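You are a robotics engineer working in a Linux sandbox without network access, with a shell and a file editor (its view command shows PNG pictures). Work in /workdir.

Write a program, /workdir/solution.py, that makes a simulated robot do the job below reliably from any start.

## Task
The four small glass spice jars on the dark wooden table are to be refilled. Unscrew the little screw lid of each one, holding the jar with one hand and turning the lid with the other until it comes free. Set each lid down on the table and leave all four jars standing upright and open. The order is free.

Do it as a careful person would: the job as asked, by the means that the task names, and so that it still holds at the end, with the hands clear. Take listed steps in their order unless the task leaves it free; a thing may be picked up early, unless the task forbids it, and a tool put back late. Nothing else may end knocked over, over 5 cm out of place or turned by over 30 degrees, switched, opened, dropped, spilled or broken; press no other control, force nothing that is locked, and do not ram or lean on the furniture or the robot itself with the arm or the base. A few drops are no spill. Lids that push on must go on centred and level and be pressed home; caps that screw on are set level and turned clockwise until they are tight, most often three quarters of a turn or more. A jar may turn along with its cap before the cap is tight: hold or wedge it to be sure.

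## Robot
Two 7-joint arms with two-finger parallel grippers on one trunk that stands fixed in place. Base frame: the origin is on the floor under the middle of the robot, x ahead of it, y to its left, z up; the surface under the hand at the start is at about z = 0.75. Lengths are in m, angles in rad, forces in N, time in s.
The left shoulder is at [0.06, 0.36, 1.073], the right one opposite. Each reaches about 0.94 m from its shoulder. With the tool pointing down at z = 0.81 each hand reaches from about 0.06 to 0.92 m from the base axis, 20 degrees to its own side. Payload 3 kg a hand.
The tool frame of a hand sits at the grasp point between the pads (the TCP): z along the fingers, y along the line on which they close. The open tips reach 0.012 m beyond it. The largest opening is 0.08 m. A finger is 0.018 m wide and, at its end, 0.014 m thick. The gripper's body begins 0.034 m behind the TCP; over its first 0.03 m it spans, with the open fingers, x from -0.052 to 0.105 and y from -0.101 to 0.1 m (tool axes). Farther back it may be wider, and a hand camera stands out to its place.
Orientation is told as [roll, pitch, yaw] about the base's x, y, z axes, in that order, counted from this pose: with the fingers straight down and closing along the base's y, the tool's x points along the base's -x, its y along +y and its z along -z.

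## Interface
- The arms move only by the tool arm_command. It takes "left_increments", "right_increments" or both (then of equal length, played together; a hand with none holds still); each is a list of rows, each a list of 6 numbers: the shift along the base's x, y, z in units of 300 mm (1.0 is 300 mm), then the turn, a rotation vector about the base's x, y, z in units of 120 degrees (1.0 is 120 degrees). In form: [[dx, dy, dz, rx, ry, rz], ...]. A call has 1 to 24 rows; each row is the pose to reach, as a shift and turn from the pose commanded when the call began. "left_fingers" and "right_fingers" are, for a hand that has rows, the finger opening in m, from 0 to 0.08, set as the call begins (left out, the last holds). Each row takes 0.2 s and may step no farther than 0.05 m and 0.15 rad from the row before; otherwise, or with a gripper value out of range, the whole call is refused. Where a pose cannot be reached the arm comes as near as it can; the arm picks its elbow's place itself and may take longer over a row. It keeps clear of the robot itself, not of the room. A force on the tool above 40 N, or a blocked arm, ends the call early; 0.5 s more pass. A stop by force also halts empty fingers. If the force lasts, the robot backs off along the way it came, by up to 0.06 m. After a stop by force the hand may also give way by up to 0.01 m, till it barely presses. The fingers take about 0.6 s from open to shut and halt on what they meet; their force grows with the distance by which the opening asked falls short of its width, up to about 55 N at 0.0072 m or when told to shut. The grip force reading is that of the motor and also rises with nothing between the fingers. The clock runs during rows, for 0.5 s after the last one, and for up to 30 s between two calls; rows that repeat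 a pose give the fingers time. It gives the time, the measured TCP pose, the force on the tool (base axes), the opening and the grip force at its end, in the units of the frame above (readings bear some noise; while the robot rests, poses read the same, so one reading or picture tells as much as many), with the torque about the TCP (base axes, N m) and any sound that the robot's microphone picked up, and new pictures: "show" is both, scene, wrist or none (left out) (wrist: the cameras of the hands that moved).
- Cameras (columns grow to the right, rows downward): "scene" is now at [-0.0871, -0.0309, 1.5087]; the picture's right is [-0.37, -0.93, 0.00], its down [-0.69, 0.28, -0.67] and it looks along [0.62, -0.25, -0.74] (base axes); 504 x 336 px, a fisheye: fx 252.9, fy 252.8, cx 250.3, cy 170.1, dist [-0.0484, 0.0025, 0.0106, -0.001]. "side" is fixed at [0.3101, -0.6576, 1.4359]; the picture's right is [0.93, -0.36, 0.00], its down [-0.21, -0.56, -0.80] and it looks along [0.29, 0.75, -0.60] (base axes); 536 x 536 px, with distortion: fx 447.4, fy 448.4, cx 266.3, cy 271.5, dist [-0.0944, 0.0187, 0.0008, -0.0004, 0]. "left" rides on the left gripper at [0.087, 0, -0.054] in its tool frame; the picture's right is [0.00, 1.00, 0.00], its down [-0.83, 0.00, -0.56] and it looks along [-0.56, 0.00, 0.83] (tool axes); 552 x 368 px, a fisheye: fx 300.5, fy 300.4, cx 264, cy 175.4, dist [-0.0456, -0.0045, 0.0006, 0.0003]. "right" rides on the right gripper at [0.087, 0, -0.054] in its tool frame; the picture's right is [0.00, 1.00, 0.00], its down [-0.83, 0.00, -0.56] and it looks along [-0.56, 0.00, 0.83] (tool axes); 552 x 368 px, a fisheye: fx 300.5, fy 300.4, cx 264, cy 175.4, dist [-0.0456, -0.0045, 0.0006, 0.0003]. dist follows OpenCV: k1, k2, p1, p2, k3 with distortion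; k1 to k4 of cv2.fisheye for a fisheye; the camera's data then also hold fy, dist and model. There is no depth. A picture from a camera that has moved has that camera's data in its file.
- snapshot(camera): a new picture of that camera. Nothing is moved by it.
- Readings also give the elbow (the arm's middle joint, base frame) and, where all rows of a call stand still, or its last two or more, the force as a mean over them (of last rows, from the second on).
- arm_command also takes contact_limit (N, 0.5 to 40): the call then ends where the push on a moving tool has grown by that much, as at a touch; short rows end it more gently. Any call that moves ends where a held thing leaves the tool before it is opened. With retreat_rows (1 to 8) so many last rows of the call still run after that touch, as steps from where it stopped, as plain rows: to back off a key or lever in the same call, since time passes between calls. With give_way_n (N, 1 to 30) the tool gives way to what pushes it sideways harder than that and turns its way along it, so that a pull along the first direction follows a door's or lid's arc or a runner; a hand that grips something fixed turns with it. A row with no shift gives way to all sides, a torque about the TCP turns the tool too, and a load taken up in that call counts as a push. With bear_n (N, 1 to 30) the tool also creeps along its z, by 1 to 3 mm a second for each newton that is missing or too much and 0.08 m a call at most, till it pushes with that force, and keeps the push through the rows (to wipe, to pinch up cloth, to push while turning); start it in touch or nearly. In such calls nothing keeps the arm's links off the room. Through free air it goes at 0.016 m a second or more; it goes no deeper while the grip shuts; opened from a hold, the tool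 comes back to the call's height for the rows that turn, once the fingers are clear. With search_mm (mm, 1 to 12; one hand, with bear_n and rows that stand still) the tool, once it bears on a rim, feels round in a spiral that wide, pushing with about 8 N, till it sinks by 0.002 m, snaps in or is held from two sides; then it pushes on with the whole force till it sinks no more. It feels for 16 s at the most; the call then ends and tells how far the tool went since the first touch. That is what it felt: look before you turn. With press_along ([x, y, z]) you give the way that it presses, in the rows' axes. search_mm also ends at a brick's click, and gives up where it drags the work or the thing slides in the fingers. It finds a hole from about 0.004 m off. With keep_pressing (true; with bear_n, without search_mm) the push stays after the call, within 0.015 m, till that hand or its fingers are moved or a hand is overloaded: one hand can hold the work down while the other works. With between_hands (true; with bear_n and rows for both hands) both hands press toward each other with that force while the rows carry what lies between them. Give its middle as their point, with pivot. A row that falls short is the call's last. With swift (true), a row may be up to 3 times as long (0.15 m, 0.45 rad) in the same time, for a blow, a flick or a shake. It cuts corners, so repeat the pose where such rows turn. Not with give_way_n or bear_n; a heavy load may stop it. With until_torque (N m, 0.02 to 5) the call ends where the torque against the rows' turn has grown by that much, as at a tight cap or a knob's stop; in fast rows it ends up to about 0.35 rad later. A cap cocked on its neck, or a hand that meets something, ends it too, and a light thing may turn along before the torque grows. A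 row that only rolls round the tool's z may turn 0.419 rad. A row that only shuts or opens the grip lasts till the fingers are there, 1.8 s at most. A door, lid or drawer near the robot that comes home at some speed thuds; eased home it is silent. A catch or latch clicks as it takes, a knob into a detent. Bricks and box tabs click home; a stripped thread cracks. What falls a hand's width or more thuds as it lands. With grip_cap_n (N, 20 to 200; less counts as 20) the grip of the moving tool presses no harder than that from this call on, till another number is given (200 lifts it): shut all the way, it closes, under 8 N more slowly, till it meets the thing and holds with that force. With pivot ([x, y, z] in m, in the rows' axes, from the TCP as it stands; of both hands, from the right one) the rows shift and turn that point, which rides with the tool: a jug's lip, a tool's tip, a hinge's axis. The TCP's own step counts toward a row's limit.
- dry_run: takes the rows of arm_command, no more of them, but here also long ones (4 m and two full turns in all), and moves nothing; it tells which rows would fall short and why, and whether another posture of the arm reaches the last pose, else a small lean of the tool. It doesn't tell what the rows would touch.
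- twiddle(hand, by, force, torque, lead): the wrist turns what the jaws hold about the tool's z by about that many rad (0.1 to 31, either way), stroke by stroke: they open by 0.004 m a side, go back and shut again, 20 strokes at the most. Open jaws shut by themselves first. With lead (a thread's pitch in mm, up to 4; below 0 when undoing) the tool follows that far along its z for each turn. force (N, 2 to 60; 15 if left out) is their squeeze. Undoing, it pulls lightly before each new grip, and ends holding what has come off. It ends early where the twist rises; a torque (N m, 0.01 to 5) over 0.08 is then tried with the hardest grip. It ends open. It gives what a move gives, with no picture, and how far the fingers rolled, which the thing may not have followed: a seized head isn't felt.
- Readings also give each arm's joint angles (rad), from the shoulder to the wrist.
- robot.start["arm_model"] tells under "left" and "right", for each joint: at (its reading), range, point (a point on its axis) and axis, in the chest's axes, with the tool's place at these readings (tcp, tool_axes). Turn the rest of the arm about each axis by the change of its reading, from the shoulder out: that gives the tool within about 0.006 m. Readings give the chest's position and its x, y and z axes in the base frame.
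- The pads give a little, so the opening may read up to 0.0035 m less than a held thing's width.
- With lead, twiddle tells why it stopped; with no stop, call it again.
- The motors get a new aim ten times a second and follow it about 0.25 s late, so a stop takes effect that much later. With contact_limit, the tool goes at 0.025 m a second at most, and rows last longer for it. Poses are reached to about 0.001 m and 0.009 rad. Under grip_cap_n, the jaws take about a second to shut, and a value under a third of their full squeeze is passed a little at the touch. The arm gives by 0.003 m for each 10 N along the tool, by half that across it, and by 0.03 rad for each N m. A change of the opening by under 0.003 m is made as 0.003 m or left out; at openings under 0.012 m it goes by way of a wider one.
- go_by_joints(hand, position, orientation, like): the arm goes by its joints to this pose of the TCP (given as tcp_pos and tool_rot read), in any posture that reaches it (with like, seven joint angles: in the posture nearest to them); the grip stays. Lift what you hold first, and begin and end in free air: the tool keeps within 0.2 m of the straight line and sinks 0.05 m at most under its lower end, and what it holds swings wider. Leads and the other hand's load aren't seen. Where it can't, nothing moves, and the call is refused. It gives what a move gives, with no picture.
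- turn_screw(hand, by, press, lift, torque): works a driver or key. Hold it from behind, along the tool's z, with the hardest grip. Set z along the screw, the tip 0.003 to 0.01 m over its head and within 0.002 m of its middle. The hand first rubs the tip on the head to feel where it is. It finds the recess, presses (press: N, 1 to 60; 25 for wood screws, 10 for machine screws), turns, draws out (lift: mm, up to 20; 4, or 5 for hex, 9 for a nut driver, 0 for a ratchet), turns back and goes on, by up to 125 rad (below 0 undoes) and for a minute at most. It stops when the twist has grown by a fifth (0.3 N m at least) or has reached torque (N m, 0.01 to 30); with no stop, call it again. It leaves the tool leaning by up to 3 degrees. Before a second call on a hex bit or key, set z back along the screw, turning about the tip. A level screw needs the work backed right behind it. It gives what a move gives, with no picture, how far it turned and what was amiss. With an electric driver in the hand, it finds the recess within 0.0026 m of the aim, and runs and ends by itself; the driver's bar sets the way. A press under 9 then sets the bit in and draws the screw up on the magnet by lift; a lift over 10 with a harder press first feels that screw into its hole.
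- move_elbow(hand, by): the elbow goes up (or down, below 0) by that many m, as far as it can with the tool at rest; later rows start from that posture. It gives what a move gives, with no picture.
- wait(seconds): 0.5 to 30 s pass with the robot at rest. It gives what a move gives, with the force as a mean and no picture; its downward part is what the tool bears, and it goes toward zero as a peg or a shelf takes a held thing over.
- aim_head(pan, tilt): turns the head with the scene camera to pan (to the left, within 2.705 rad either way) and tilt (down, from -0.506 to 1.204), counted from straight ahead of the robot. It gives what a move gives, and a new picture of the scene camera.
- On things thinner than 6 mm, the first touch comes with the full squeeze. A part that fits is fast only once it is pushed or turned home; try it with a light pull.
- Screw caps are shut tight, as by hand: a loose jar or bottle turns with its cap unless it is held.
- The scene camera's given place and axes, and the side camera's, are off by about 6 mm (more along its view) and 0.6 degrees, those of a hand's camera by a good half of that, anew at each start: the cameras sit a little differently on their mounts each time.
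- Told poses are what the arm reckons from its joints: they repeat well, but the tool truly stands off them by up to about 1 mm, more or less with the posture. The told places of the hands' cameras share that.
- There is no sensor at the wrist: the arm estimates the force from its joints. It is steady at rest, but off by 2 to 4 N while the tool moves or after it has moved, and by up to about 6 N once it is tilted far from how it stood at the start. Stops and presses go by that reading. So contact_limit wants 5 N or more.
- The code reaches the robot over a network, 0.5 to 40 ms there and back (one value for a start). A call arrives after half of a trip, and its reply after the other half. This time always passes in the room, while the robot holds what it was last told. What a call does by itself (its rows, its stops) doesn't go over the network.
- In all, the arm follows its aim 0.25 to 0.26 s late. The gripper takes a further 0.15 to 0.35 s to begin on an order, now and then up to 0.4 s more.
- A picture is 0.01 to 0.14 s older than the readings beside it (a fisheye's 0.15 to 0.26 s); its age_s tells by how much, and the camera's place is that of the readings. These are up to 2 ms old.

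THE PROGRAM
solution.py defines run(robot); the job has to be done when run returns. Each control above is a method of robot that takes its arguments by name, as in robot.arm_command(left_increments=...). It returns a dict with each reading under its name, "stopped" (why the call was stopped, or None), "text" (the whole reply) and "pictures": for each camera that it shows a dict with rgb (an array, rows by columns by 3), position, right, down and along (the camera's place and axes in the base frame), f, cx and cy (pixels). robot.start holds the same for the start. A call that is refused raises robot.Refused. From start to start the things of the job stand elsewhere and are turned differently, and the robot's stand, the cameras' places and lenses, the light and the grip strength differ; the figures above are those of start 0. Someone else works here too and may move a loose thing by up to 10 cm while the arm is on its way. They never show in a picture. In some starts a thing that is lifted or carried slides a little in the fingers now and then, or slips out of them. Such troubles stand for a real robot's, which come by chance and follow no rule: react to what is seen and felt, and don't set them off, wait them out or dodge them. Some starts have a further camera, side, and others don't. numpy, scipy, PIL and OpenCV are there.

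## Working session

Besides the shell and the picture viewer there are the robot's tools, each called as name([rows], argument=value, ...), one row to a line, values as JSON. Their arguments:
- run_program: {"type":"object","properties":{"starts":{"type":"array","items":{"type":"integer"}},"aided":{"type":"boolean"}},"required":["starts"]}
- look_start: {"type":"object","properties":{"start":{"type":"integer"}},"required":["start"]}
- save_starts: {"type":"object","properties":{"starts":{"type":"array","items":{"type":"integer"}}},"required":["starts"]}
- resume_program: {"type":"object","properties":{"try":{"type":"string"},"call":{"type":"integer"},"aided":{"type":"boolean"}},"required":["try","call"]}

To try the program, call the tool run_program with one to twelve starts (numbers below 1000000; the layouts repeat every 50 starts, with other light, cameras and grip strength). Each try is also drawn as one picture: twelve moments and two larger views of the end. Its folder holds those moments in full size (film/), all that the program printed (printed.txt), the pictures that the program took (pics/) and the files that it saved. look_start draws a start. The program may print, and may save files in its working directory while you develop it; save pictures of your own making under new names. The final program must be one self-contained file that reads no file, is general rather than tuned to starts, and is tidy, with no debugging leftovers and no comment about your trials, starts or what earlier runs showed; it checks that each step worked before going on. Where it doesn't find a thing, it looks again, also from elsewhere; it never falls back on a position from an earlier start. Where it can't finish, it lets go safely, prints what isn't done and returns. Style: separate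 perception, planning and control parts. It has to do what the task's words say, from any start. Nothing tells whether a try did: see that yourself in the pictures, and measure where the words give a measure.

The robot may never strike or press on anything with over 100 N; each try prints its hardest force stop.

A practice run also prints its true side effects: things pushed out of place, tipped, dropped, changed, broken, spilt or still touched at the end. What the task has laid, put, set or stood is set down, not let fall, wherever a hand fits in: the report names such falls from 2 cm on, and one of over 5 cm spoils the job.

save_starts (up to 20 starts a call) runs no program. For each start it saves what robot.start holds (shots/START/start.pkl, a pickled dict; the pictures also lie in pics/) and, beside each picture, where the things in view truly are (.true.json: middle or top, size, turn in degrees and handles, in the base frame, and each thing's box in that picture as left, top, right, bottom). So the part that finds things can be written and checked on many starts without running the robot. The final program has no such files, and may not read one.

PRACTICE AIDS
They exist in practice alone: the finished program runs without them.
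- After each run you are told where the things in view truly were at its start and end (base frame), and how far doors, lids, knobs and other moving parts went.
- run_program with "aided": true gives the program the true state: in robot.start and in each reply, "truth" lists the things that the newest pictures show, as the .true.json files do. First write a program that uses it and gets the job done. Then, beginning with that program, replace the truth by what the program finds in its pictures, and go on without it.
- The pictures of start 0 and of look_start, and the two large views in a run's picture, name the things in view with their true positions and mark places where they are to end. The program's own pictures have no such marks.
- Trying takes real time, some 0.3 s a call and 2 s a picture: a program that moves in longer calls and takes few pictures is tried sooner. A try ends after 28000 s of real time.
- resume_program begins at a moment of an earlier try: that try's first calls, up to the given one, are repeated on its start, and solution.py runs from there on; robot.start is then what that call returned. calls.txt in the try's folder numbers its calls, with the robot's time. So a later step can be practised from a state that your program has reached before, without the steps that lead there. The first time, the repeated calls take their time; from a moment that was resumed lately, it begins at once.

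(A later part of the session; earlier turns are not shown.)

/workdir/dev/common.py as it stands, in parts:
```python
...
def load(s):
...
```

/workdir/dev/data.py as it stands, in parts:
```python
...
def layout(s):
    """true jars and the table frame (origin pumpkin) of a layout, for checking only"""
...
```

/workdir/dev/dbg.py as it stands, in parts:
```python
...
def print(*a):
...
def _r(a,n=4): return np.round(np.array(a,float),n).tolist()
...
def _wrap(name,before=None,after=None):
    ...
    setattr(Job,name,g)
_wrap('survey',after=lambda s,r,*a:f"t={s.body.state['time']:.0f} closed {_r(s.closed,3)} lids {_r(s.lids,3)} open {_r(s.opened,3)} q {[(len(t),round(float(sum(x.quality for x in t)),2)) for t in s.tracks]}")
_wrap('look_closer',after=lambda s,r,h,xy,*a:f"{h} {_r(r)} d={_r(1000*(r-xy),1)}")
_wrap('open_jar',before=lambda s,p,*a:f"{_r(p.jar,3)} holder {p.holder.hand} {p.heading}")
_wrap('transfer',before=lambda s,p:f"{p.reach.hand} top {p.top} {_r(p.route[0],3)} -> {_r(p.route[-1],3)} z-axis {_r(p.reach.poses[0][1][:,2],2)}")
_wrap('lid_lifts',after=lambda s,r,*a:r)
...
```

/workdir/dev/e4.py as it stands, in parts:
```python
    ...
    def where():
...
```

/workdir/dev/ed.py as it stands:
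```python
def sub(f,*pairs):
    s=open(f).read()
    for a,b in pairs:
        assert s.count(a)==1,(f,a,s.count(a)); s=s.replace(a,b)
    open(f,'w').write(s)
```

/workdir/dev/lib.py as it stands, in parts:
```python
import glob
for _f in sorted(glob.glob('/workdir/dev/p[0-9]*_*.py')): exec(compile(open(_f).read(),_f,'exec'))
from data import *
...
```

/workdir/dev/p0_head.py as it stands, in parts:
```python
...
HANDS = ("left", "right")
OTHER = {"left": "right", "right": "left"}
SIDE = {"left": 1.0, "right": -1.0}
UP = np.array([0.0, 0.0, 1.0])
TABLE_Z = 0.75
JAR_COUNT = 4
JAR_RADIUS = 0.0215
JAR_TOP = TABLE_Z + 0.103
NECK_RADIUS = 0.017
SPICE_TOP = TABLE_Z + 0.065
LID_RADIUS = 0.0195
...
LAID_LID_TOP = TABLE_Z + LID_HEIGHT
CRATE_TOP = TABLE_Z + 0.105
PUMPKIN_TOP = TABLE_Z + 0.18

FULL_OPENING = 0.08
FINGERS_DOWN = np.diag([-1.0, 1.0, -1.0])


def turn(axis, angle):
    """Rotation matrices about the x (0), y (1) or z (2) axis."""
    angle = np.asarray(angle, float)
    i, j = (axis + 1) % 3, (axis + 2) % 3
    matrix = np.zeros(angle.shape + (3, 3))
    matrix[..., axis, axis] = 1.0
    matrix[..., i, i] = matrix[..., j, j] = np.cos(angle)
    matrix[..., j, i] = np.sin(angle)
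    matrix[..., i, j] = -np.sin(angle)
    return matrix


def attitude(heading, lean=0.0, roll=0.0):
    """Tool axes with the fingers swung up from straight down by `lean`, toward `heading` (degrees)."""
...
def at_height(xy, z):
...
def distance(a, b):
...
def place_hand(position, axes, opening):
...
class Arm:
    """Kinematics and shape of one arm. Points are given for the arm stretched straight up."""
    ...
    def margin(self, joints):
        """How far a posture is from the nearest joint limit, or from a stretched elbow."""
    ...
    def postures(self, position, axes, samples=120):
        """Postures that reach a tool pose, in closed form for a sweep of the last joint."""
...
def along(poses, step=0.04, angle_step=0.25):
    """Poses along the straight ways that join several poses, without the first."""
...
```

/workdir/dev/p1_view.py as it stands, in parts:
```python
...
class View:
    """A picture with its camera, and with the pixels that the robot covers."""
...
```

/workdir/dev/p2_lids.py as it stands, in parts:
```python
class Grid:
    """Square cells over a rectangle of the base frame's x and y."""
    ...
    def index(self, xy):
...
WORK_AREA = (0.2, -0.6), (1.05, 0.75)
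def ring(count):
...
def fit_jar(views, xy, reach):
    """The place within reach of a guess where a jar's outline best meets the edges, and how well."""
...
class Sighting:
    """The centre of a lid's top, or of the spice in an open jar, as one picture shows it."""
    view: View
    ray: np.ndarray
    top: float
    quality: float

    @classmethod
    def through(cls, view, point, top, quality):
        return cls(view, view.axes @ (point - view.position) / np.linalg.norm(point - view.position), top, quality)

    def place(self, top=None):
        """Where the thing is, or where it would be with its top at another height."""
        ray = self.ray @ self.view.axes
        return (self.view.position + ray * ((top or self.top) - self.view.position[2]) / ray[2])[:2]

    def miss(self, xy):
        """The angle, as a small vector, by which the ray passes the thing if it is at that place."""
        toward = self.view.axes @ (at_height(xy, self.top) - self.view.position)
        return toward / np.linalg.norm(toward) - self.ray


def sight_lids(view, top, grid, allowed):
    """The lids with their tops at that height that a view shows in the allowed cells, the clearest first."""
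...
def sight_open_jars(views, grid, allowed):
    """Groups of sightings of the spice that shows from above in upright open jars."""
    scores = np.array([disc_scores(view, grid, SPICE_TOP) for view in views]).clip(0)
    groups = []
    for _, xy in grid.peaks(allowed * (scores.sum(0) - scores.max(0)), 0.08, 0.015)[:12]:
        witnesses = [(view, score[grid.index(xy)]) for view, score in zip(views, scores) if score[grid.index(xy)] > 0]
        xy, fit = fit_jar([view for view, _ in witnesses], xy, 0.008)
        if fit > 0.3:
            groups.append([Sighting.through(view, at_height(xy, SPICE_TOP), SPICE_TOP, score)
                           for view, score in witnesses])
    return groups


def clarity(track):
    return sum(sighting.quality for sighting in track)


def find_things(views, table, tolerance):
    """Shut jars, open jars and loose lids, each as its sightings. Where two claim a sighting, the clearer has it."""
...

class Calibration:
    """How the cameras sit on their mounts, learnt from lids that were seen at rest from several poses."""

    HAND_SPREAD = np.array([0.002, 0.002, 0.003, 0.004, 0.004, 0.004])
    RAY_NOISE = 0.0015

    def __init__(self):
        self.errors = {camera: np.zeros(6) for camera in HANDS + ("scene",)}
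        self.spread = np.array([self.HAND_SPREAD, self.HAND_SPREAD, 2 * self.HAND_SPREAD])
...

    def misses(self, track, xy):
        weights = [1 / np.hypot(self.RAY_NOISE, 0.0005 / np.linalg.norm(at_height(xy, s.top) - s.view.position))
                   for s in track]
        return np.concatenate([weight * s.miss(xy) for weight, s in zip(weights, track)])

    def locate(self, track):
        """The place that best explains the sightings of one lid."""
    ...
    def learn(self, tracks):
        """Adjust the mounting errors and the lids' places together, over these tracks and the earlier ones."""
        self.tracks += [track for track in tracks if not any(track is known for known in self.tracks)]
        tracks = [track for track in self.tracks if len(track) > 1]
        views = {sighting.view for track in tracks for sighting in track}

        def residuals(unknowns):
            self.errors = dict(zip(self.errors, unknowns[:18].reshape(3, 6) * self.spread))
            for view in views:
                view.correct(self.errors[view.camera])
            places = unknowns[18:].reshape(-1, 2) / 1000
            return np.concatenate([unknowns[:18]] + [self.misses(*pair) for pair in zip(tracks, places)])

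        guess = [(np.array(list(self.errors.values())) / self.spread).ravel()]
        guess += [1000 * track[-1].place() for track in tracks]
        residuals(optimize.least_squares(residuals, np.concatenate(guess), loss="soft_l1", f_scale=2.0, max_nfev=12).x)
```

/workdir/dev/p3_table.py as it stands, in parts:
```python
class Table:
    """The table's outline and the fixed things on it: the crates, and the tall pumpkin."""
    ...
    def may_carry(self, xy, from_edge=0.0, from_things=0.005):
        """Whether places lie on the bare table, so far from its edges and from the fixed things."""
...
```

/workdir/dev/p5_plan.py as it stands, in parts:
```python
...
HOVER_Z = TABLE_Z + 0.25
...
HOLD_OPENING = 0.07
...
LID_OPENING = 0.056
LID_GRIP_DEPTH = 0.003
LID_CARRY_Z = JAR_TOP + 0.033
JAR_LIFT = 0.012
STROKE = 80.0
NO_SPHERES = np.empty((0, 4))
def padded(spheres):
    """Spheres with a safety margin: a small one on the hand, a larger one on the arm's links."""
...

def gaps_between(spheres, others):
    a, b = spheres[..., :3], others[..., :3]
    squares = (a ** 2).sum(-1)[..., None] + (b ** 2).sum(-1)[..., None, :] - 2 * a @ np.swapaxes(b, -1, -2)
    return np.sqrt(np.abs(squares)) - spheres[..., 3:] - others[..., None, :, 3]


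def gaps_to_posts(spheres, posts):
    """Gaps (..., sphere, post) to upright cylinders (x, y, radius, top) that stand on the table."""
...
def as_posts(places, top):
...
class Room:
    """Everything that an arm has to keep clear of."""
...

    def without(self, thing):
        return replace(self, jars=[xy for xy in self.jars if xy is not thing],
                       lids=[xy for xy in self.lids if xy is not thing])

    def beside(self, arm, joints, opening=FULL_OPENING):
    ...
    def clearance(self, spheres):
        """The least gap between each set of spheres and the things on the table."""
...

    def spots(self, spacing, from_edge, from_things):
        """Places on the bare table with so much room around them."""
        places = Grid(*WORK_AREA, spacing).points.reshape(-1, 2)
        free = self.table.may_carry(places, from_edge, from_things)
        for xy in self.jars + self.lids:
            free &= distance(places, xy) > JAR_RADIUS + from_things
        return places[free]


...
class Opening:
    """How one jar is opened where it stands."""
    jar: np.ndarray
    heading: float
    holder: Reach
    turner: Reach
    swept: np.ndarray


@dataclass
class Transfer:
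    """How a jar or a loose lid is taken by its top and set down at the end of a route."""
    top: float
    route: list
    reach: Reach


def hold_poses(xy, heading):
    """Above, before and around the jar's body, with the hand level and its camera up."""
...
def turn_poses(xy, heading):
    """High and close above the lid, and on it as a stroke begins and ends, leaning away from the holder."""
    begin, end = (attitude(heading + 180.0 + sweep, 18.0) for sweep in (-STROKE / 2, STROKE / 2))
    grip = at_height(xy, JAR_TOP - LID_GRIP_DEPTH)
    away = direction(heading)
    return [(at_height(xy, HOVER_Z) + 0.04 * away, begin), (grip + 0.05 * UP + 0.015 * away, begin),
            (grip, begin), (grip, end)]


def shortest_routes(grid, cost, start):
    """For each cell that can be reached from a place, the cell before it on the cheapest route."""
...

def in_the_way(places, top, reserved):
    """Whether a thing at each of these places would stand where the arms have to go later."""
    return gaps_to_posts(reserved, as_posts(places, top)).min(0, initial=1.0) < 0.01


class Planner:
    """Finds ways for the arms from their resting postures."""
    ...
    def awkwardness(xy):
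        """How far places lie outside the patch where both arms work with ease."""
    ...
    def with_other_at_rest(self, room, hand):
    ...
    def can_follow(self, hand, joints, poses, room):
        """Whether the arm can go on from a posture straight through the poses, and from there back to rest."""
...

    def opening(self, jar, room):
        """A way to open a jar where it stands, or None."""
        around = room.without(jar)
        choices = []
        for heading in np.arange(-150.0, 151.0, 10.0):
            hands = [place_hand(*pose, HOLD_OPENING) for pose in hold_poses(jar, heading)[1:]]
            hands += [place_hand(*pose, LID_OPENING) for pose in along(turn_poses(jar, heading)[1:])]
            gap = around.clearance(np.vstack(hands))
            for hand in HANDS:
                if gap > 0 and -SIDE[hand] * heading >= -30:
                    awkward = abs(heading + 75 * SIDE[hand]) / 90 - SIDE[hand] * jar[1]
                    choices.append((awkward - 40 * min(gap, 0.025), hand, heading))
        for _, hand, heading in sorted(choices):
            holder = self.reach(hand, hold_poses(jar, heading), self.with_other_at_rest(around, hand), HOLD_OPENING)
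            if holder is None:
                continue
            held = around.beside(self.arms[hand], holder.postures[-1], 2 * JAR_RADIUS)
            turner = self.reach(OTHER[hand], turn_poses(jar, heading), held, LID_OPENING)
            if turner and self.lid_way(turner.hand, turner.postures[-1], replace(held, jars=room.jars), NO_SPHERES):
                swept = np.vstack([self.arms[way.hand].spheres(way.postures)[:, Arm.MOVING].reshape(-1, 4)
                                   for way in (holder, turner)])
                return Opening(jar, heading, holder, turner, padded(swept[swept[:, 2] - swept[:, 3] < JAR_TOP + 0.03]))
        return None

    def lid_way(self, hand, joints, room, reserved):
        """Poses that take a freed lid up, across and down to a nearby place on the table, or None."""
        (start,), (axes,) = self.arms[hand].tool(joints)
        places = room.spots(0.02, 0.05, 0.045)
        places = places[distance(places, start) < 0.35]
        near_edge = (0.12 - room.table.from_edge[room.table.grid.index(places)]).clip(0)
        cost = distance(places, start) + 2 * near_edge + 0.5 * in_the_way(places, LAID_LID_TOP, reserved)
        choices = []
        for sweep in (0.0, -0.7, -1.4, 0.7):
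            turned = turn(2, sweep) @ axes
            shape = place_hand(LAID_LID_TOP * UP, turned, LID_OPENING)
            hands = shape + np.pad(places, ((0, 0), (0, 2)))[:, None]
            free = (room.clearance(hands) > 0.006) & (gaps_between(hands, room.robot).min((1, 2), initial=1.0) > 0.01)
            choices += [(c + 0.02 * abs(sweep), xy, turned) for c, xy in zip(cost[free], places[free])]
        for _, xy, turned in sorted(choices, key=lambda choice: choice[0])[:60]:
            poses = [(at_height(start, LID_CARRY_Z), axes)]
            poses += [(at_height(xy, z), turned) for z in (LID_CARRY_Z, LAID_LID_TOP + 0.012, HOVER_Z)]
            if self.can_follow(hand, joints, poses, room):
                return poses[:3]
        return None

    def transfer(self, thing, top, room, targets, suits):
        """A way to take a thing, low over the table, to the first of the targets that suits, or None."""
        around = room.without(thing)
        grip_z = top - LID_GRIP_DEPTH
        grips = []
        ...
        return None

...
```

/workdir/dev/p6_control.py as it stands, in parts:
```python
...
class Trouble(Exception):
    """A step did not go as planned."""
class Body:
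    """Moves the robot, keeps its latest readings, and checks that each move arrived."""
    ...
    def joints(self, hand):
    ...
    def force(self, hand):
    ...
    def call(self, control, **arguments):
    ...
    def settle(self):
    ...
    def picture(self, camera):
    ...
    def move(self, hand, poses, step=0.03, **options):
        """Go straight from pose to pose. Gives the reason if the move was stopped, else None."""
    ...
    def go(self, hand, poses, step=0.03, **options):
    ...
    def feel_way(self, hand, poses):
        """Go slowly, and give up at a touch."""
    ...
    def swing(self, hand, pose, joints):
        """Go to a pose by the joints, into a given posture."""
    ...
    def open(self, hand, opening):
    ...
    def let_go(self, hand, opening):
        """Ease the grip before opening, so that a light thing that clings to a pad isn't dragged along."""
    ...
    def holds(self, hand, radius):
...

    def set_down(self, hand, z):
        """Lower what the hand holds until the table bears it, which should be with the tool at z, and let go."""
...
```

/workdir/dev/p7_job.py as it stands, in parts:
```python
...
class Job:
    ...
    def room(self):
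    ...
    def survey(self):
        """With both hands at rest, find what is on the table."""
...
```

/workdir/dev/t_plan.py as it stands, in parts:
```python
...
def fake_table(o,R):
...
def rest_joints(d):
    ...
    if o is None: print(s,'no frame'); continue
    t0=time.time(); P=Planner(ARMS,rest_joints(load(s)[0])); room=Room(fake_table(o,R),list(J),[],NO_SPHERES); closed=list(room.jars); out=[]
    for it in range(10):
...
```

```bash
cd /workdir/dev && mkdir -p bak1 && cp p*.py dbg.py bak1/ && cat > /tmp/e2.py <<'EOF'
import sys; sys.path.insert(0,'/workdir/dev')
from ed import sub
sub('p0_head.py',('''FINGERS_DOWN = np.diag([-1.0, 1.0, -1.0])
''','''FINGERS_DOWN = np.diag([-1.0, 1.0, -1.0])


@dataclass(frozen=True)
class Kind:
    """A kind of thing: the height of the disc that it shows from above, and how it is taken from above."""
    name: str
    top: float
    grip_z: float
    grip_radius: float


SHUT_JAR = Kind("shut jar", JAR_TOP, JAR_TOP - 0.003, LID_RADIUS)
OPEN_JAR = Kind("open jar", SPICE_TOP, JAR_TOP - 0.005, NECK_RADIUS)
LID = Kind("lid", LAID_LID_TOP, LAID_LID_TOP - 0.001, LID_RADIUS)
'''))
sub('p2_lids.py',
('''        xy, fit = fit_jar([view for view, _ in witnesses], xy, 0.008)
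        if fit > 0.3:
''','''        xy, fit = fit_jar([view for view, _ in witnesses], xy, 0.006)
        if fit > 0.2:
'''),
('''    return sum(sighting.quality for sighting in track)
''','''    return sum(sorted(sighting.quality for sighting in track)[-3:])
'''))
s=open('p5_plan.py').read()
a=s.index('    def opening(self, jar, room):'); b=s.index('    def lid_way(')
c=s.index('    def transfer(self')
opening='''    def swept(self, reach, opening):
        """The low spheres that an arm passes through on its way."""
        spheres = self.arms[reach.hand].spheres(reach.postures, opening)[:, Arm.MOVING].reshape(-1, 4)
        return padded(spheres[spheres[:, 2] - spheres[:, 3] < JAR_TOP + 0.03])

    def openings(self, jar, room):
        """Ways to open a jar where it stands, the best first."""
        around = room.without(jar)
        choices = []
        for heading in np.arange(-150.0, 151.0, 10.0):
            hands = [place_hand(*pose, HOLD_OPENING) for pose in hold_poses(jar, heading)[1:]]
            hands += [place_hand(*pose, LID_OPENING) for pose in along(turn_poses(jar, heading)[1:])]
            gap = around.clearance(np.vstack(hands))
            for hand in HANDS:
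                if gap > 0 and -SIDE[hand] * heading >= -30:
                    awkward = abs(heading + 75 * SIDE[hand]) / 90 - SIDE[hand] * jar[1]
                    choices.append((awkward - 40 * min(gap, 0.025), hand, heading))
        for _, hand, heading in sorted(choices):
            holder = self.reach(hand, hold_poses(jar, heading), self.with_other_at_rest(around, hand), HOLD_OPENING)
            if holder is None:
                continue
            held = around.beside(self.arms[hand], holder.postures[-1], 2 * JAR_RADIUS)
            turner = self.reach(OTHER[hand], turn_poses(jar, heading), held, LID_OPENING)
            if turner and self.lid_way(turner.hand, turner.postures[-1], replace(held, jars=room.jars), NO_SPHERES):
                swept = np.vstack([self.swept(holder, FULL_OPENING), self.swept(turner, FULL_OPENING)])
                yield Opening(heading, holder, turner, swept)

'''
transfer='''    def transfers(self, thing, room, lift, targets, suits=lambda target: True):
        """Ways to take a thing from above and carry it to the first of the targets that suits, the best first."""
        around = room.without(thing.place)
        grip = at_height(thing.place, thing.kind.grip_z)
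        grips = []
        for heading, lean in itertools.product(np.arange(-180.0, 180.0, 20.0), (0.0, 20.0, -20.0, 35.0)):
            axes = attitude(heading, lean)
            gap = around.clearance(place_hand(grip, axes, LID_OPENING))
            for hand in HANDS:
                arm = self.arms[hand]
                if gap > 0 and (arm.margin(arm.postures(grip, axes, 48)) > 0.15).any():
                    awkward = abs(heading) / 120 + abs(lean) / 50 + 2 * distance(grip, arm.shoulder)
                    grips.append((awkward - 50 * min(gap, 0.02), hand, axes))
        foot = np.column_stack([at_height((JAR_RADIUS - 0.003) * ring(8), TABLE_Z + 0.004), np.full(8, 0.004)])
        for _, hand, axes in sorted(grips, key=lambda choice: choice[0])[:30]:
            shape = np.vstack([place_hand(grip[2] * UP, axes, LID_OPENING), foot])
            for route in itertools.islice(routes(shape, lift, thing.place, around, targets, suits), 2):
                poses = [(at_height(grip, HOVER_Z), axes), (grip + LOW_LIFT * UP, axes)]
                poses += [(at_height(xy, grip[2] + lift), axes) for xy in route]
                poses += [(at_height(route[-1], z), axes) for z in (grip[2] + LOW_LIFT, HOVER_Z)]
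                reach = self.reach(hand, poses, self.with_other_at_rest(around, hand), 2 * LID_RADIUS)
                if reach:
                    swept = np.vstack([self.swept(reach, LID_OPENING), *shifted_to(foot, np.array(route))])
                    yield Transfer(route, lift, reach, swept)
                    break

    def ways_into_the_clear(self, jar, room, lift, reserved):
        """Ways to move a jar to where it can be opened without hindering the others; best so near that it may stay."""
        around = room.without(jar.place)
        nearby = jar.home + 0.03 * ring(12)
        places = np.vstack([nearby[around.has_room(nearby, 0.045, 0.035)], around.spots(0.04, 0.07, 0.07)])
        places = places[distance(places, jar.place) > 0.02]
        cost = (distance(places, jar.place) + 3 * self.awkwardness(places) + in_the_way(places, JAR_TOP, reserved)
                + 0.4 * (distance(places, jar.home) > IN_PLACE))

        @functools.cache
        def can_be_opened(target):
            tried = target + np.vstack([[0.0, 0.0], 0.008 * ring(3)])
            return all(any(self.openings(xy, replace(around, jars=around.jars + [xy]))) for xy in tried)

        return self.transfers(jar, room, lift, places[np.argsort(cost)], can_be_opened)

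    def ways_home(self, jar, room, lift, reserved):
        """Ways to put a jar back where it stood, or as near to there as is safe."""
        places = Grid.around(jar.home, 0.03, 0.0075).points.reshape(-1, 2)
        places = places[(distance(places, jar.home) < 0.033) & room.table.may_carry(places, 0.025)]
        cost = (distance(places, jar.home) + 2 * room.nearness_to_edge(places, 0.045)
                + 0.01 * in_the_way(places, JAR_TOP, reserved))
        return self.transfers(jar, room, lift, places[np.argsort(cost)])

    def ways_aside(self, lid, room, lift, reserved):
        """Ways to take up a fallen lid and set it down out of the way."""
        places = room.without(lid.place).spots(0.02, 0.05, 0.045)
        return self.transfers(lid, room, lift, places[np.argsort(lid_place_cost(places, lid.place, room, reserved))])


'''
s=s[:a]+opening+s[b:c]+transfer
open('p5_plan.py','w').write(s)
sub('p5_plan.py',
('LID_GRIP_DEPTH = 0.003\n',''),
('JAR_LIFT = 0.012\n','LOW_LIFT, LIFT_OVER_LIDS, LIFT_OVER_JARS = 0.018, 0.035, 0.125\nIN_PLACE = 0.04\n'),
('JAR_TOP - LID_GRIP_DEPTH','SHUT_JAR.grip_z'),
('''def gaps_between(''','''def shifted_to(spheres, places, lift=0.0):
    """Copies (place, sphere, xyzr) of spheres, shifted from the origin to each of the places."""
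    return spheres + np.pad(at_height(places, lift), ((0, 0), (0, 1)))[:, None]


def gaps_between('''),
('''    def spots(self, spacing, from_edge, from_things):
        """Places on the bare table with so much room around them."""
        places = Grid(*WORK_AREA, spacing).points.reshape(-1, 2)
        free = self.table.may_carry(places, from_edge, from_things)
        for xy in self.jars + self.lids:
            free &= distance(places, xy) > JAR_RADIUS + from_things
        return places[free]
''','''    def has_room(self, places, from_edge, from_things):
        """Whether places lie on the bare table with so much room around them."""
        free = self.table.may_carry(places, from_edge, from_things)
        for xy in self.jars + self.lids:
            free &= distance(places, xy) > JAR_RADIUS + from_things
        return free

    def spots(self, spacing, from_edge, from_things):
        places = Grid(*WORK_AREA, spacing).points.reshape(-1, 2)
        return places[self.has_room(places, from_edge, from_things)]

    def nearness_to_edge(self, places, within):
        return (within - self.table.from_edge[self.table.grid.index(places)]).clip(0)
'''),
('''    jar: np.ndarray
    heading: float''','''    heading: float'''),
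('''    top: float
    route: list
    reach: Reach
''','''    route: list
    lift: float
    reach: Reach
    swept: np.ndarray
'''),
('''def in_the_way(places, top, reserved):
    """Whether a thing at each of these places would stand where the arms have to go later."""
    return gaps_to_posts(reserved, as_posts(places, top)).min(0, initial=1.0) < 0.01
''','''def routes(shape, lift, start, room, targets, suits):
    """Routes for a lifted shape between the things, to the targets that suit, in the targets' order."""
    grid = Grid.around(start, 0.5, 0.01)
    over_table = room.table.may_carry(grid.points, 0.01, -0.01)
    gaps = np.full(grid.shape, -1.0)
    gaps[over_table] = room.clearance(shifted_to(shape, grid.points[over_table], lift))
    passable = gaps >= min(0.002, gaps[grid.index(start)])
    before = shortest_routes(grid, np.where(passable, 1 + 400 * (0.025 - gaps).clip(0), np.inf), start)
    least_gap = 0.005 if lift == LOW_LIFT else 0.0
    for target in targets[(room.clearance(shifted_to(shape, targets)) > least_gap) & (distance(targets, start) < 0.49)]:
        cells = [tuple(int(i) for i in grid.index(target))]
        if cells[0] in before and suits(tuple(target)):
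            while before[cells[-1]]:
                cells.append(before[cells[-1]])
            yield [start] + [grid.points[cell] for cell in cells[-3:0:-2]] + [target]


def in_the_way(places, top, reserved):
    """Whether a thing at each of these places would stand where the arms or their loads have to go later."""
    return gaps_to_posts(reserved, as_posts(places, top)).min(0, initial=1.0) < 0.01


def lid_place_cost(places, start, room, reserved):
    return (distance(places, start) + 2 * room.nearness_to_edge(places, 0.12)
            + 0.5 * in_the_way(places, LAID_LID_TOP, reserved))
'''),
('''        near_edge = (0.12 - room.table.from_edge[room.table.grid.index(places)]).clip(0)
        cost = distance(places, start) + 2 * near_edge + 0.5 * in_the_way(places, LAID_LID_TOP, reserved)
''','''        cost = lid_place_cost(places, start, room, reserved)
'''),
('''            shape = place_hand(LAID_LID_TOP * UP, turned, LID_OPENING)
            hands = shape + np.pad(places, ((0, 0), (0, 2)))[:, None]
''','''            hands = shifted_to(place_hand(LAID_LID_TOP * UP, turned, LID_OPENING), places)
'''),
('''    def without(self, thing):
        return replace(self, jars=[xy for xy in self.jars if xy is not thing],
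                       lids=[xy for xy in self.lids if xy is not thing])
''','''    def without(self, place):
        return replace(self, jars=[xy for xy in self.jars if xy is not place],
                       lids=[xy for xy in self.lids if xy is not place])
'''))
s=open('p5_plan.py').read().rstrip('\n')+'''

    def steps(self, things, room):
        """What can be done now, as (thing, plan), the most pressing first.

        Fallen lids are cleared up first. Jars are moved before any is opened, and put back after all are open,
        the last one first. For a thing on which a plan has failed, another is chosen.
        """
        def choose(plans, thing):
            return [None, *itertools.islice(plans, 2 * thing.failures + 1)][-1]

        def reserved_by_others(thing):
            ahead = [plan.swept for jar, plan in openings.items() if plan and jar is not thing]
            back = [move.swept for jar in away if jar is not thing or jar.kind is SHUT_JAR for move in jar.moves]
            return np.vstack([NO_SPHERES] + ahead + back)

        def moves(loads, ways, lifts):
            for lift, thing in itertools.product(lifts, loads):
                plan = choose(ways(thing, room, lift, reserved_by_others(thing)), thing)
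                if plan:
                    yield thing, plan

        shut = sorted((thing for thing in things if thing.kind is SHUT_JAR), key=lambda t: -self.awkwardness(t.place))
        away = sorted((thing for thing in things if thing.is_away()), key=lambda thing: -thing.moved_at)
        fallen = [thing for thing in things if thing.kind is LID and not thing.set_down]
        openings = {jar: choose(self.openings(jar.place, room), jar) for jar in shut if jar.failures < 2}
        hemmed_in = [jar for jar in shut if not openings.get(jar)]
        yield from moves(fallen, self.ways_aside, [LOW_LIFT, LIFT_OVER_LIDS])
        yield from moves(hemmed_in, self.ways_into_the_clear, [LOW_LIFT])
        for jar, plan in openings.items():
            if plan:
                yield jar, replace(plan, reserved=reserved_by_others(jar))
        yield from moves(hemmed_in, self.ways_into_the_clear, [LIFT_OVER_LIDS, LIFT_OVER_JARS])
        yield from moves([jar for jar in away if jar.kind is OPEN_JAR], self.ways_home,
                         [LOW_LIFT, LIFT_OVER_LIDS, LIFT_OVER_JARS])


'''
open('p5_plan.py','w').write(s)
sub('p5_plan.py',('''    turner: Reach
    swept: np.ndarray
''','''    turner: Reach
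    swept: np.ndarray
    reserved: np.ndarray
'''),('yield Opening(heading, holder, turner, swept)','yield Opening(heading, holder, turner, swept, NO_SPHERES)'),
('"""How one jar is opened where it stands."""','"""How one jar is opened where it stands, the room that this takes, and the room that its lid must leave."""'),
('IN_PLACE = 0.04\n',''))
sub('p0_head.py',('PUMPKIN_TOP = TABLE_Z + 0.18\n','PUMPKIN_TOP = TABLE_Z + 0.18\nIN_PLACE = 0.04\n'))
EOF
python3 /tmp/e2.py
cat > p4_things.py <<'EOF'
@dataclass(eq=False)
class Thing:
    """A jar or a loose lid, with its sightings in the latest survey and what has been done with it."""
    kind: Kind
    place: np.ndarray
    track: list = field(default_factory=list)
    moves: list = field(default_factory=list)
    moved_at: float = 0.0
    lid_in_doubt: bool = False
    set_down: bool = False
    failures: int = 0

    @property
    def home(self):
        """Where it stood before the robot first moved it."""
        return self.moves[0].route[0] if self.moves else self.place

    def is_away(self):
        return self.kind is not LID and distance(self.place, self.home) > IN_PLACE

    def likeness(self, seen):
        """How much speaks for a thing that was seen being this one; it may have been moved in the meantime."""
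        if seen.kind is not self.kind and not (self.lid_in_doubt and seen.kind is not LID):
            return 0.0
        return max(min(clarity(seen.track), 1.0) - 0.2 - np.sqrt(min(distance(self.place, seen.place), 0.2)), 0.0)

    def __str__(self):
        return f"the {self.kind.name} at x = {self.place[0]:.2f}, y = {self.place[1]:.2f}"


class Inventory:
    """The jars and the loose lids, followed from survey to survey."""

    def __init__(self):
        self.things = []

    def of(self, *kinds):
        return [thing for thing in self.things if thing.kind in kinds]

    def missing(self, kind):
        """How many jars, or how many lids of open jars, have not been found so far."""
        if kind is LID:
            return max(len(self.of(OPEN_JAR)) - len(self.of(LID)), 0)
        return JAR_COUNT - len(self.of(SHUT_JAR, OPEN_JAR))

    def all_seen(self):
        return not self.missing(SHUT_JAR) and not self.missing(LID) and all(thing.track for thing in self.things)

    def update(self, tracks, calibration):
        kinds = {kind.top: kind for kind in (SHUT_JAR, OPEN_JAR, LID)}
        found = [Thing(kinds[track[0].top], calibration.locate(track), track) for track in tracks]
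        likeness = np.array([[thing.likeness(seen) for seen in found] for thing in self.things], ndmin=2)
        matches = {self.things[i]: found[j] for i, j in zip(*optimize.linear_sum_assignment(-likeness))
                   if likeness[i, j] > 0}
        for thing in self.things:
            seen = matches.get(thing, Thing(thing.kind, thing.place))
            if distance(seen.place, thing.place) > 0.015:
                thing.failures = 0
            thing.kind, thing.place, thing.track = seen.kind, seen.place, seen.track
        for kind in (SHUT_JAR, LID):
            new = [seen for seen in found if seen.kind is kind and seen not in matches.values()]
            self.things += [seen for seen in new if clarity(seen.track) > 0.5][:self.missing(kind)]


EOF
python3 - <<'EOF'
import numpy as np,sys
sys.path.insert(0,'/workdir/dev')
from data import layout
D=[]
for s in range(40):
    J=layout(s)[0]; d=np.linalg.norm(J[:,None]-J,axis=-1)+np.eye(len(J)); D.append(round(d.min(),3))
print(sorted(D))
EOF
```

```text
[np.float64(0.071), np.float64(0.074), np.float64(0.08), np.float64(0.082), np.float64(0.089), np.float64(0.091), np.float64(0.093), np.float64(0.094), np.float64(0.095), np.float64(0.096), np.float64(0.096), np.float64(0.098), np.float64(0.101), np.float64(0.102), np.float64(0.102), np.float64(0.106), np.float64(0.11), np.float64(0.116), np.float64(0.12), np.float64(0.122), np.float64(0.128), np.float64(0.129), np.float64(0.132), np.float64(0.133), np.float64(0.134), np.float64(0.139), np.float64(0.141), np.float64(0.142), np.float64(0.146), np.float64(0.149), np.float64(0.151), np.float64(0.157), np.float64(0.166), np.float64(0.178), np.float64(0.183), np.float64(0.19), np.float64(0.205), np.float64(0.206), np.float64(0.213), np.float64(0.233)]
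```

```bash
cd /workdir/dev && cat > /tmp/e3.py <<'EOF'
import sys; sys.path.insert(0,'/workdir/dev')
from ed import sub
s=open('p6_control.py').read()
a=s.index('    def set_down(')
s=s[:a]+'''    def check_load(self, hand, kind):
        if not self.holds(hand, kind.grip_radius):
            raise Trouble(f"the {kind.name} slid out of the {hand} hand")

    def lower(self, hand, kind):
        """Lower a load until something bears it. Gives the tool's height then, or None if nothing did."""
        position, axes = self.aims[hand]
        touched = self.move(hand, [(at_height(position, kind.grip_z - 0.014), axes)], 0.002, contact_limit=6.0)
        return self.pose(hand)[0][2] if touched else None

    def set_down(self, hand, kind):
        self.check_load(hand, kind)
        height = self.lower(hand, kind)
        self.check_load(hand, kind)
        if height is None or height > kind.grip_z + 0.015:
            raise Trouble(f"the {kind.name} did not meet the table where it should")
        self.let_go(hand, LID_OPENING)

    @contextlib.contextmanager
    def carrying(self, hand, kind):
        """If the way is cut short with the load still in the hand, lower the load so that it can be let go."""
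        try:
            yield
        except Trouble:
            if self.holds(hand, kind.grip_radius):
                self.lower(hand, kind)
            raise


'''
open('p6_control.py','w').write(s)
EOF
python3 /tmp/e3.py
cat > p7_job.py <<'EOF'
# ======================================================================================
# The job
# ======================================================================================

class Job:
    """Looks at the table, does one thing, and looks again, until nothing is left to do."""

    REST = {hand: (np.array([0.4, 0.33 * SIDE[hand], 1.23]), attitude(-18.0 * SIDE[hand])) for hand in HANDS}
    LOOKOUTS = {hand: [(np.array([0.42, 0.12 * side, 1.1]), attitude(35.0 * side)),
                       (np.array([0.58, 0.25 * side, 1.12]), attitude(-90.0 * side))] for hand, side in SIDE.items()}
    MOST_ROUNDS = 30
    MOST_FAILURES = 5
    MOST_STROKES = 12

    def __init__(self, robot):
        self.body = Body(robot)
        self.calibration = Calibration()
        self.inventory = Inventory()
        self.table = self.planner = None

    # ---- looking ----

    def view(self, camera):
        spheres = self.body.spheres()
        above_jars = spheres[spheres[:, 2] + spheres[:, 3] > JAR_TOP]
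        return View(camera, self.body.picture(camera), above_jars, self.calibration.errors[camera])

    def room(self):
        jars, lids = ([thing.place for thing in self.inventory.of(*kinds)] for kinds in ([SHUT_JAR, OPEN_JAR], [LID]))
        return Room(self.table, jars, lids, NO_SPHERES)

    def tour(self, hand, poses, look):
        """Take a hand to those of the poses that are free, look from each, and bring it back to rest."""
        room = self.planner.with_other_at_rest(self.room(), hand)
        try:
            for pose in poses:
                if self.planner.can_follow(hand, self.body.joints(hand), [pose], room):
                    self.body.go(hand, [pose], 0.04)
                    self.body.settle()
                    look()
        finally:
            self.rest(hand)

    def survey(self):
        """Find what is on the table, with both hands at rest; if something is missed, from other places too."""
        def take_stock():
            self.inventory.update(find_things(views, self.table, self.calibration.tolerance()), self.calibration)

        self.body.settle()
        views = [self.view(camera) for camera in HANDS + ("scene",)]
        self.table = self.table or Table(views)
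        take_stock()
        for hand in HANDS:
            if not self.inventory.all_seen():
                self.tour(hand, self.LOOKOUTS[hand], lambda: views.append(self.view(hand)))
                take_stock()

    def look_closer(self, hand, kind, xy):
        """Check with a hand's camera that a thing is still at its place. Gives the place more exactly."""
        self.body.settle()
        return self.sight(hand, kind, xy, 0.012).place()

    def sight(self, hand, kind, xy, tolerance):
        sighting = sight_again(self.view(hand), kind.top, xy, tolerance)
        if sighting is None:
            raise Trouble(f"the {hand} camera shows no {kind.name} at {np.round(xy, 3)}")
        return sighting

    def calibrate(self, hand):
        """Look at one shut jar from several sides, which tells how the hand's camera sits on its mount."""
        jars = [jar for jar in self.inventory.of(SHUT_JAR) if jar.track]
        if not jars:
            raise Trouble("no shut jar is in sight")
        jar = min(jars, key=lambda jar: distance(jar.place, [0.5, 0.1 * SIDE[hand]]) + jar.failures)
        poses = [(at_height(jar.place, JAR_TOP + 0.12), attitude(heading * SIDE[hand])) for heading in (20, -50, -120)]
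        with self.counting_failures(jar):
            self.tour(hand, poses, lambda: jar.track.append(self.sight(hand, SHUT_JAR, jar.place, 0.018)))
        self.calibration.learn([jar.track for jar in jars])

    # ---- acting ----

    def rest(self, hand):
        self.body.swing(hand, self.REST[hand], self.planner.resting[hand])

    @contextlib.contextmanager
    def at_work(self, reach, opening):
        """Bring a hand over its work; afterwards, whatever happened, let go and take it back to rest."""
        hand = reach.hand
        try:
            self.body.open(hand, opening)
            self.body.swing(hand, reach.poses[0], reach.postures[0])
            yield hand
        finally:
            self.body.let_go(hand, opening)
            position, axes = self.body.aims[hand]
            if position[2] < HOVER_Z - 0.01:
                self.body.go(hand, [(at_height(position, HOVER_Z), axes)], 0.02)
            self.rest(hand)

    def open_jar(self, jar, plan):
        with self.at_work(plan.holder, HOLD_OPENING) as holder:
            jar.place = self.hold_jar(holder, jar.place, plan.heading)
            with self.at_work(plan.turner, LID_OPENING) as turner:
                jar.lid_in_doubt = True
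                self.unscrew(turner, jar.place, plan.heading)
                self.lay_lid_down(turner, plan.reserved)
                jar.kind, jar.lid_in_doubt = OPEN_JAR, False
                self.inventory.things.append(Thing(LID, self.body.pose(turner)[0][:2], set_down=True))

    def hold_jar(self, hand, xy, heading):
        (above, axes), _, _ = hold_poses(xy, heading)
        self.body.go(hand, [(at_height(above, JAR_TOP + 0.075), axes)])
        for stage in (1, 2):
            xy = self.look_closer(hand, SHUT_JAR, xy)
            self.body.feel_way(hand, [hold_poses(xy, heading)[stage]])
        self.body.grip(hand, JAR_RADIUS)
        return self.look_closer(hand, SHUT_JAR, xy)

    def unscrew(self, hand, xy, heading):
        """Turn the lid stroke by stroke, until a light pull lifts it."""
        _, above, begin, end = turn_poses(xy, heading)
        self.body.go(hand, [above], 0.02)
        self.body.feel_way(hand, [begin])
        for stroke in range(self.MOST_STROKES):
            self.body.grip(hand, LID_RADIUS)
            if stroke == 0 and self.lid_lifts(hand):
                return
            self.body.go(hand, [(end[0] + 0.0012 * UP, end[1])])
            if not self.body.holds(OTHER[hand], JAR_RADIUS):
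                raise Trouble("the jar is no longer held")
            if self.lid_lifts(hand):
                return
            self.body.open(hand, LID_OPENING)
            self.body.go(hand, [begin])
        raise Trouble("the lid did not come free")

    def lid_lifts(self, hand):
        """Pull lightly on the lid. If the thread holds it back, ease off again."""
        position, axes = self.body.aims[hand]

        def height_and_tension():
            return np.array([self.body.pose(hand)[0][2], (self.body.force(OTHER[hand]) - self.body.force(hand))[2] / 2])

        before = height_and_tension()
        self.body.go(hand, [(position + 0.005 * UP, axes)], 0.002)
        rise, tension = height_and_tension() - before
        self.body.check_load(hand, LID)
        if rise > 0.0035 and tension < 3.0:
            return True
        self.body.go(hand, [(position, axes)])
        return False

    def lay_lid_down(self, hand, reserved):
        """Take the freed lid to a place on the table; if it can't be set down there, to another."""
        holder = OTHER[hand]
        room = self.room().beside(self.body.arms[holder], self.body.joints(holder), 2 * JAR_RADIUS)
        with self.body.carrying(hand, LID):
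            for _ in range(3):
                way = self.planner.lid_way(hand, self.body.joints(hand), room, reserved)
                if way is None:
                    break
                try:
                    self.body.go(hand, way[:1], 0.008)
                    self.body.go(hand, way[1:2], 0.02)
                    self.body.feel_way(hand, way[2:])
                    return self.body.set_down(hand, LID)
                except Trouble:
                    self.body.check_load(hand, LID)
                    room.lids.append(way[-1][0][:2])
            raise Trouble("there is no place for the lid")

    def transfer(self, thing, plan):
        kind, axes = thing.kind, plan.reach.poses[0][1]

        def over(xy, lift):
            return at_height(xy, kind.grip_z + lift), axes

        with self.at_work(plan.reach, LID_OPENING) as hand:
            xy = thing.place
            for lift in (0.11, 0.04):
                self.body.go(hand, [over(xy, lift)], 0.02)
                xy = self.look_closer(hand, kind, xy)
            self.body.feel_way(hand, [over(xy, 0.02), over(xy, 0.0)])
            self.body.grip(hand, kind.grip_radius)
            thing.moves.append(plan)
            thing.moved_at = self.body.state["time"]
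            with self.body.carrying(hand, kind):
                self.body.go(hand, [over(xy, plan.lift)], 0.005)
                self.body.go(hand, [over(place, plan.lift) for place in plan.route[1:]], 0.012)
                self.body.set_down(hand, kind)
            thing.place, thing.set_down = plan.route[-1], True

    # ---- deciding ----

    @staticmethod
    @contextlib.contextmanager
    def counting_failures(thing):
        thing.failures += 1
        yield
        thing.failures = 0

    def carry_out(self, thing, plan):
        with self.counting_failures(thing):
            (self.open_jar if isinstance(plan, Opening) else self.transfer)(thing, plan)

    def attempt(self, step, *arguments):
        """Do a step and look at the table afresh. Tells whether the step went through."""
        try:
            step(*arguments)
            return True
        except Trouble as trouble:
            print(f"Looking again, because {trouble}.")
            return False
        finally:
            self.survey()

    def prepare(self):
        for hand in HANDS:
            self.body.go(hand, [self.REST[hand]], 0.04)
        self.body.call("aim_head", pan=0.0, tilt=0.85)
        self.planner = Planner(self.body.arms, {hand: self.body.joints(hand) for hand in HANDS})
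        self.survey()
        for hand in HANDS:
            any(self.attempt(self.calibrate, hand) for _ in range(3))

    def work(self):
        self.prepare()
        for _ in range(self.MOST_ROUNDS):
            things = [thing for thing in self.inventory.things if thing.track and thing.failures < self.MOST_FAILURES]
            step = next(self.planner.steps(things, self.room()), None)
            if step is None:
                break
            self.attempt(self.carry_out, *step)

    def shortfalls(self):
        """What the latest survey shows as not done."""
        for kind, things in ((SHUT_JAR, "jars"), (LID, "lids")):
            if self.inventory.missing(kind):
                yield f"{self.inventory.missing(kind)} of the {things} could not be found"
        for thing in self.inventory.things:
            if not thing.track:
                yield f"{thing} is no longer seen"
            elif thing.kind is SHUT_JAR:
                yield f"{thing} has not been opened"
            elif thing.is_away():
                yield f"{thing} has not been put back"
            elif thing.kind is LID and not thing.set_down:
                yield f"{thing} lies where it fell"


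def run(robot):
    job = Job(robot)
    try:
        job.work()
    except Trouble as trouble:
        print(f"Stopped, because {trouble}.")
    shortfalls = "; ".join(job.shortfalls())
    print(f"Not done: {shortfalls}." if shortfalls else "All four jars stand open, and their lids lie on the table.")
EOF
cat > /tmp/e4.py <<'EOF'
import sys; sys.path.insert(0,'/workdir/dev')
from ed import sub
sub('p2_lids.py',('''class Calibration:''','''def sight_again(view, top, xy, tolerance):
    """The sighting of a thing in a view from close by, or None if it is not at its place."""
    if top == SPICE_TOP:
        place, fit = fit_jar([view], xy, tolerance / 2)
        return Sighting.through(view, at_height(place, top), top, fit) if fit > 0.5 else None
    grid = Grid.around(xy, 0.06, 0.0015)
    sightings = sight_lids(view, top, grid, distance(grid.points, xy) < 0.03)
    return sightings[0] if sightings and distance(sightings[0].place(), xy) < tolerance else None


class Calibration:'''),
('''    def misses(self, track, xy):''','''    def tolerance(self):
        """How far apart two cameras may place the same thing."""
        return 0.02 if self.tracks else 0.04

    def misses(self, track, xy):'''),
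('''        self.tracks += [track for track in tracks if not any(track is known for known in self.tracks)]
        tracks = [track for track in self.tracks if len(track) > 1]
''','''        self.tracks = tracks = self.tracks + tracks
'''))
sub('dbg.py',
('''_wrap('survey',after=lambda s,r,*a:f"t={s.body.state['time']:.0f} closed {_r(s.closed,3)} lids {_r(s.lids,3)} open {_r(s.opened,3)} q {[(len(t),round(float(sum(x.quality for x in t)),2)) for t in s.tracks]}")''',
 '''_wrap('survey',after=lambda s,r,*a:f"t={s.body.state['time']:.0f} "+' '.join(f"{t.kind.name[0].upper()}{_r(t.place,3)}{len(t.track)}:{clarity(t.track):.2f}" for t in s.inventory.things))'''),
('''_wrap('look_closer',after=lambda s,r,h,xy,*a:f"{h} {_r(r)} d={_r(1000*(r-xy),1)}")''','''_wrap('sight',after=lambda s,r,h,k,xy,*a:f"{h} {k.name} {_r(r.place())} d={_r(1000*(r.place()-xy),1)} q={r.quality:.2f}")'''),
('''lambda s,p,*a:f"{_r(p.jar,3)} holder''','''lambda s,j,p:f"{_r(j.place,3)} holder'''),
('''lambda s,p:f"{p.reach.hand} top {p.top}''','''lambda s,j,p:f"{p.reach.hand} {j.kind.name} lift {p.lift}'''))
EOF
python3 /tmp/e4.py
python3 - <<'EOF'
s=open('/workdir/dev/t_plan.py').read()
a=s.index("    t0=time.time(); P=")
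s=s[:a]+'''    t0=time.time(); P=Planner(ARMS,rest_joints(load(s)[0])); T=fake_table(o,R); things=[Thing(SHUT_JAR,j) for j in J]; out=[]
    for it in range(16):
        room=Room(T,[t.place for t in things if t.kind is not LID],[t.place for t in things if t.kind is LID],NO_SPHERES)
        st=next(P.steps(things,room),None)
        if st is None: break
        t,p=st
        if isinstance(p,Transfer):
            t.moves.append(p); t.moved_at=it; t.place=p.route[-1]
            out.append('%s%d%s %.0f%s'%('M' if t.kind is SHUT_JAR else 'B',things.index(t),p.reach.hand[0],1000*distance(t.place,t.home),'' if p.lift==LOW_LIFT else ' LIFT %s'%p.lift)); continue
        way=P.lid_way(p.turner.hand,p.turner.postures[-1],room.beside(ARMS[p.holder.hand],p.holder.postures[-1],0.043),p.reserved)
        if way is None: out.append('NOWAY'); break
        things.append(Thing(LID,way[-1][0][:2],set_down=True)); t.kind=OPEN_JAR
        out.append('o%d%s%d d%.0f'%(things.index(t),p.holder.hand[0],p.heading,100*distance(way[-1][0],t.place)))
    bad=[str(t) for t in things if t.kind is SHUT_JAR or t.is_away()]
    print(s,len(J),' | '.join(out),'%.0fs'%(time.time()-t0),bad or '',flush=True)
'''
open('/workdir/dev/t_plan.py','w').write(s)
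EOF
nproc; export OMP_NUM_THREADS=1 OPENBLAS_NUM_THREADS=1; (timeout 560 python3 t_plan.py 0 20 > /tmp/a.txt 2>&1 & timeout 560 python3 t_plan.py 20 40 > /tmp/b.txt 2>&1; wait); cat /tmp/a.txt /tmp/b.txt
```

```text
2
0 4 M3r 147 | o3r100 d7 | o2l-100 d9 | o0l-70 d14 | o1r100 d7 | B3r 0 6s 
1 no frame
2 no frame
3 4 o2r0 d17 | o3r130 d9 | o1r60 d7 | o0l-80 d15 3s 
4 4 M2l 169 | o2r90 d8 | o1r100 d8 | o0r30 d8 | o3r90 d17 | B2l 7 8s 
5 4 o0r80 d15 | o3r100 d17 | o2r30 d8 | o1r20 d10 2s 
6 4 o0r80 d12 | o3r100 d9 | o1l-70 d16 | o2l-80 d9 2s 
7 4 o1l-80 d19 | o3r80 d7 | o0r80 d16 | o2r80 d8 2s 
8 4 M2l 172 | M1l 342 | o1r20 d16 | o3r80 d8 | o2r-10 d21 | o0r60 d9 | B1l 0 | B2l 0 9s 
9 4 M0l 127 | M3r 37 | o3l-30 d7 | o1l-100 d8 | o0r70 d14 | o2l0 d7 | B0r 0 10s 
10 4 M3l 296 | o1r90 d8 | o0l-100 d23 | o2r80 d9 | o3l-10 d22 | B3l 0 10s 
11 4 M3r 323 | o0l-80 d25 | o1r80 d16 | o2l-60 d8 | o3r60 d9 | B3r 0 6s 
12 4 M2l 38 | o3l-80 d8 | o2r0 d14 | o0r90 d10 | o1r70 d7 6s 
13 4 M2l 110 | o0r120 d11 | o3r90 d8 | o2r-10 d10 | o1l-70 d8 | B2l 0 6s 
14 4 M0l 142 | M2l 177 | M1r 123 | o1l-90 d8 | o3r90 d7 | o0l-10 d16 | o2r20 d16 | B1r 0 | B2r 0 | B0l 24 14s 
15 4 M0l 30 | M3l 136 | M1l 30 | o0r0 d7 | o3r90 d20 | o1r10 d20 | o2r70 d12 | B3l 0 10s 
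16 4 M2l 213 | o3l-60 d9 | o1r80 d10 | o0r40 d8 | o2r110 d13 | B2l 0 6s 
17 4 M0l 477 | M3l 191 | o0r80 d31 | o2r-20 d34 | o1r70 d20 | o3l-10 d16 | B3l 0 29s ['the open jar at x = 0.40, y = -0.08']
18 4 M3l 353 | M2l 184 | M0r 350 | o0l-60 d7 | o1r80 d15 | o3r10 d9 | o2r20 d15 | B0r 0 | B2l 22 | B3l 0 14s 
19 4 M3r 246 | o1r70 d7 | o0r40 d7 | o3r80 d8 | o2r90 d9 | B3r 15 7s 
20 4 o0r70 d9 | o1r0 d8 | o2r100 d7 | o3r70 d7 4s 
21 4 o1r90 d8 | o3l-100 d8 | o0l-140 d16 | o2r50 d8 3s 
22 4 M2l 339 | M3l 205 | M2r 495 | o0r10 d9 | o3r90 d12 | o1l-120 d12 | o2r60 d22 | B3r 8 | B2l 21 31s 
23 no frame
24 4 M3r 94 | M0l 39 | o3l0 d8 | o0r10 d8 | o2r80 d10 | o1r60 d8 | B3r 0 8s 
25 4 M2l 127 | o1l-80 d21 | o2r20 d7 | o0r80 d8 | o3r20 d9 | B2l 17 8s 
26 4 M2l 284 | M3r 369 | o3l-30 d10 | o2r70 d26 | o0r70 d8 | o1l-10 d32 | B3r 0 | B2r 0 15s 
27 4 M2l 133 | o3l-30 d10 | o1r90 d8 | o0r40 d7 | o2r80 d8 | B2l 0 7s 
28 4 M3r 353 | o0r110 d13 | o3r10 d10 | o1r90 d8 | o2r70 d8 | B3r 8 15s 
29 4 M3l 198 | o1r70 d8 | o3r10 d16 | o0r30 d8 | o2r110 d13 | B3l 0 6s 
30 4 M2l 371 | M3r 191 | o1r30 d17 | o2l-90 d16 | o0l-60 d10 | o3r70 d16 | B3r 0 | B2l 0 11s 
31 4 M0l 398 | o1r100 d16 | o3l-80 d21 | o2r80 d18 | o0r90 d8 | B0l 0 14s 
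32 4 M2l 97 | o2r20 d15 | o3l-50 d8 | o0r100 d11 | o1r120 d9 | B2l 0 10s 
33 4 M3r 235 | o1r120 d8 | o0r80 d10 | o3r110 d7 | o2r60 d8 | B3l 0 10s 
34 4 M2l 272 | M3l 415 | M1r 330 | o1r100 d13 | o2r30 d7 | o3r40 d23 | o0r20 d18 | B1r 0 | B3l 7 | B2l 27 LIFT 0.125 29s 
35 4 o1r90 d7 | o2r10 d8 | o0r110 d9 | o3r50 d8 2s 
36 4 M3r 30 | M2l 85 | M1r 159 | o1r60 d13 | o3r90 d8 | o0r70 d7 | o2r-10 d12 | B1l 0 | B2l 27 16s 
37 no frame
38 4 M2l 122 | o1r10 d7 | o2r90 d19 | o0r0 d22 | o3r80 d9 | B2r 0 5s 
39 4 M3r 115 | M2l 132 | o3l-30 d8 | o2r-10 d19 | o1r50 d22 | o0r20 d18 | B2l 0 | B3r 0 7s 
```

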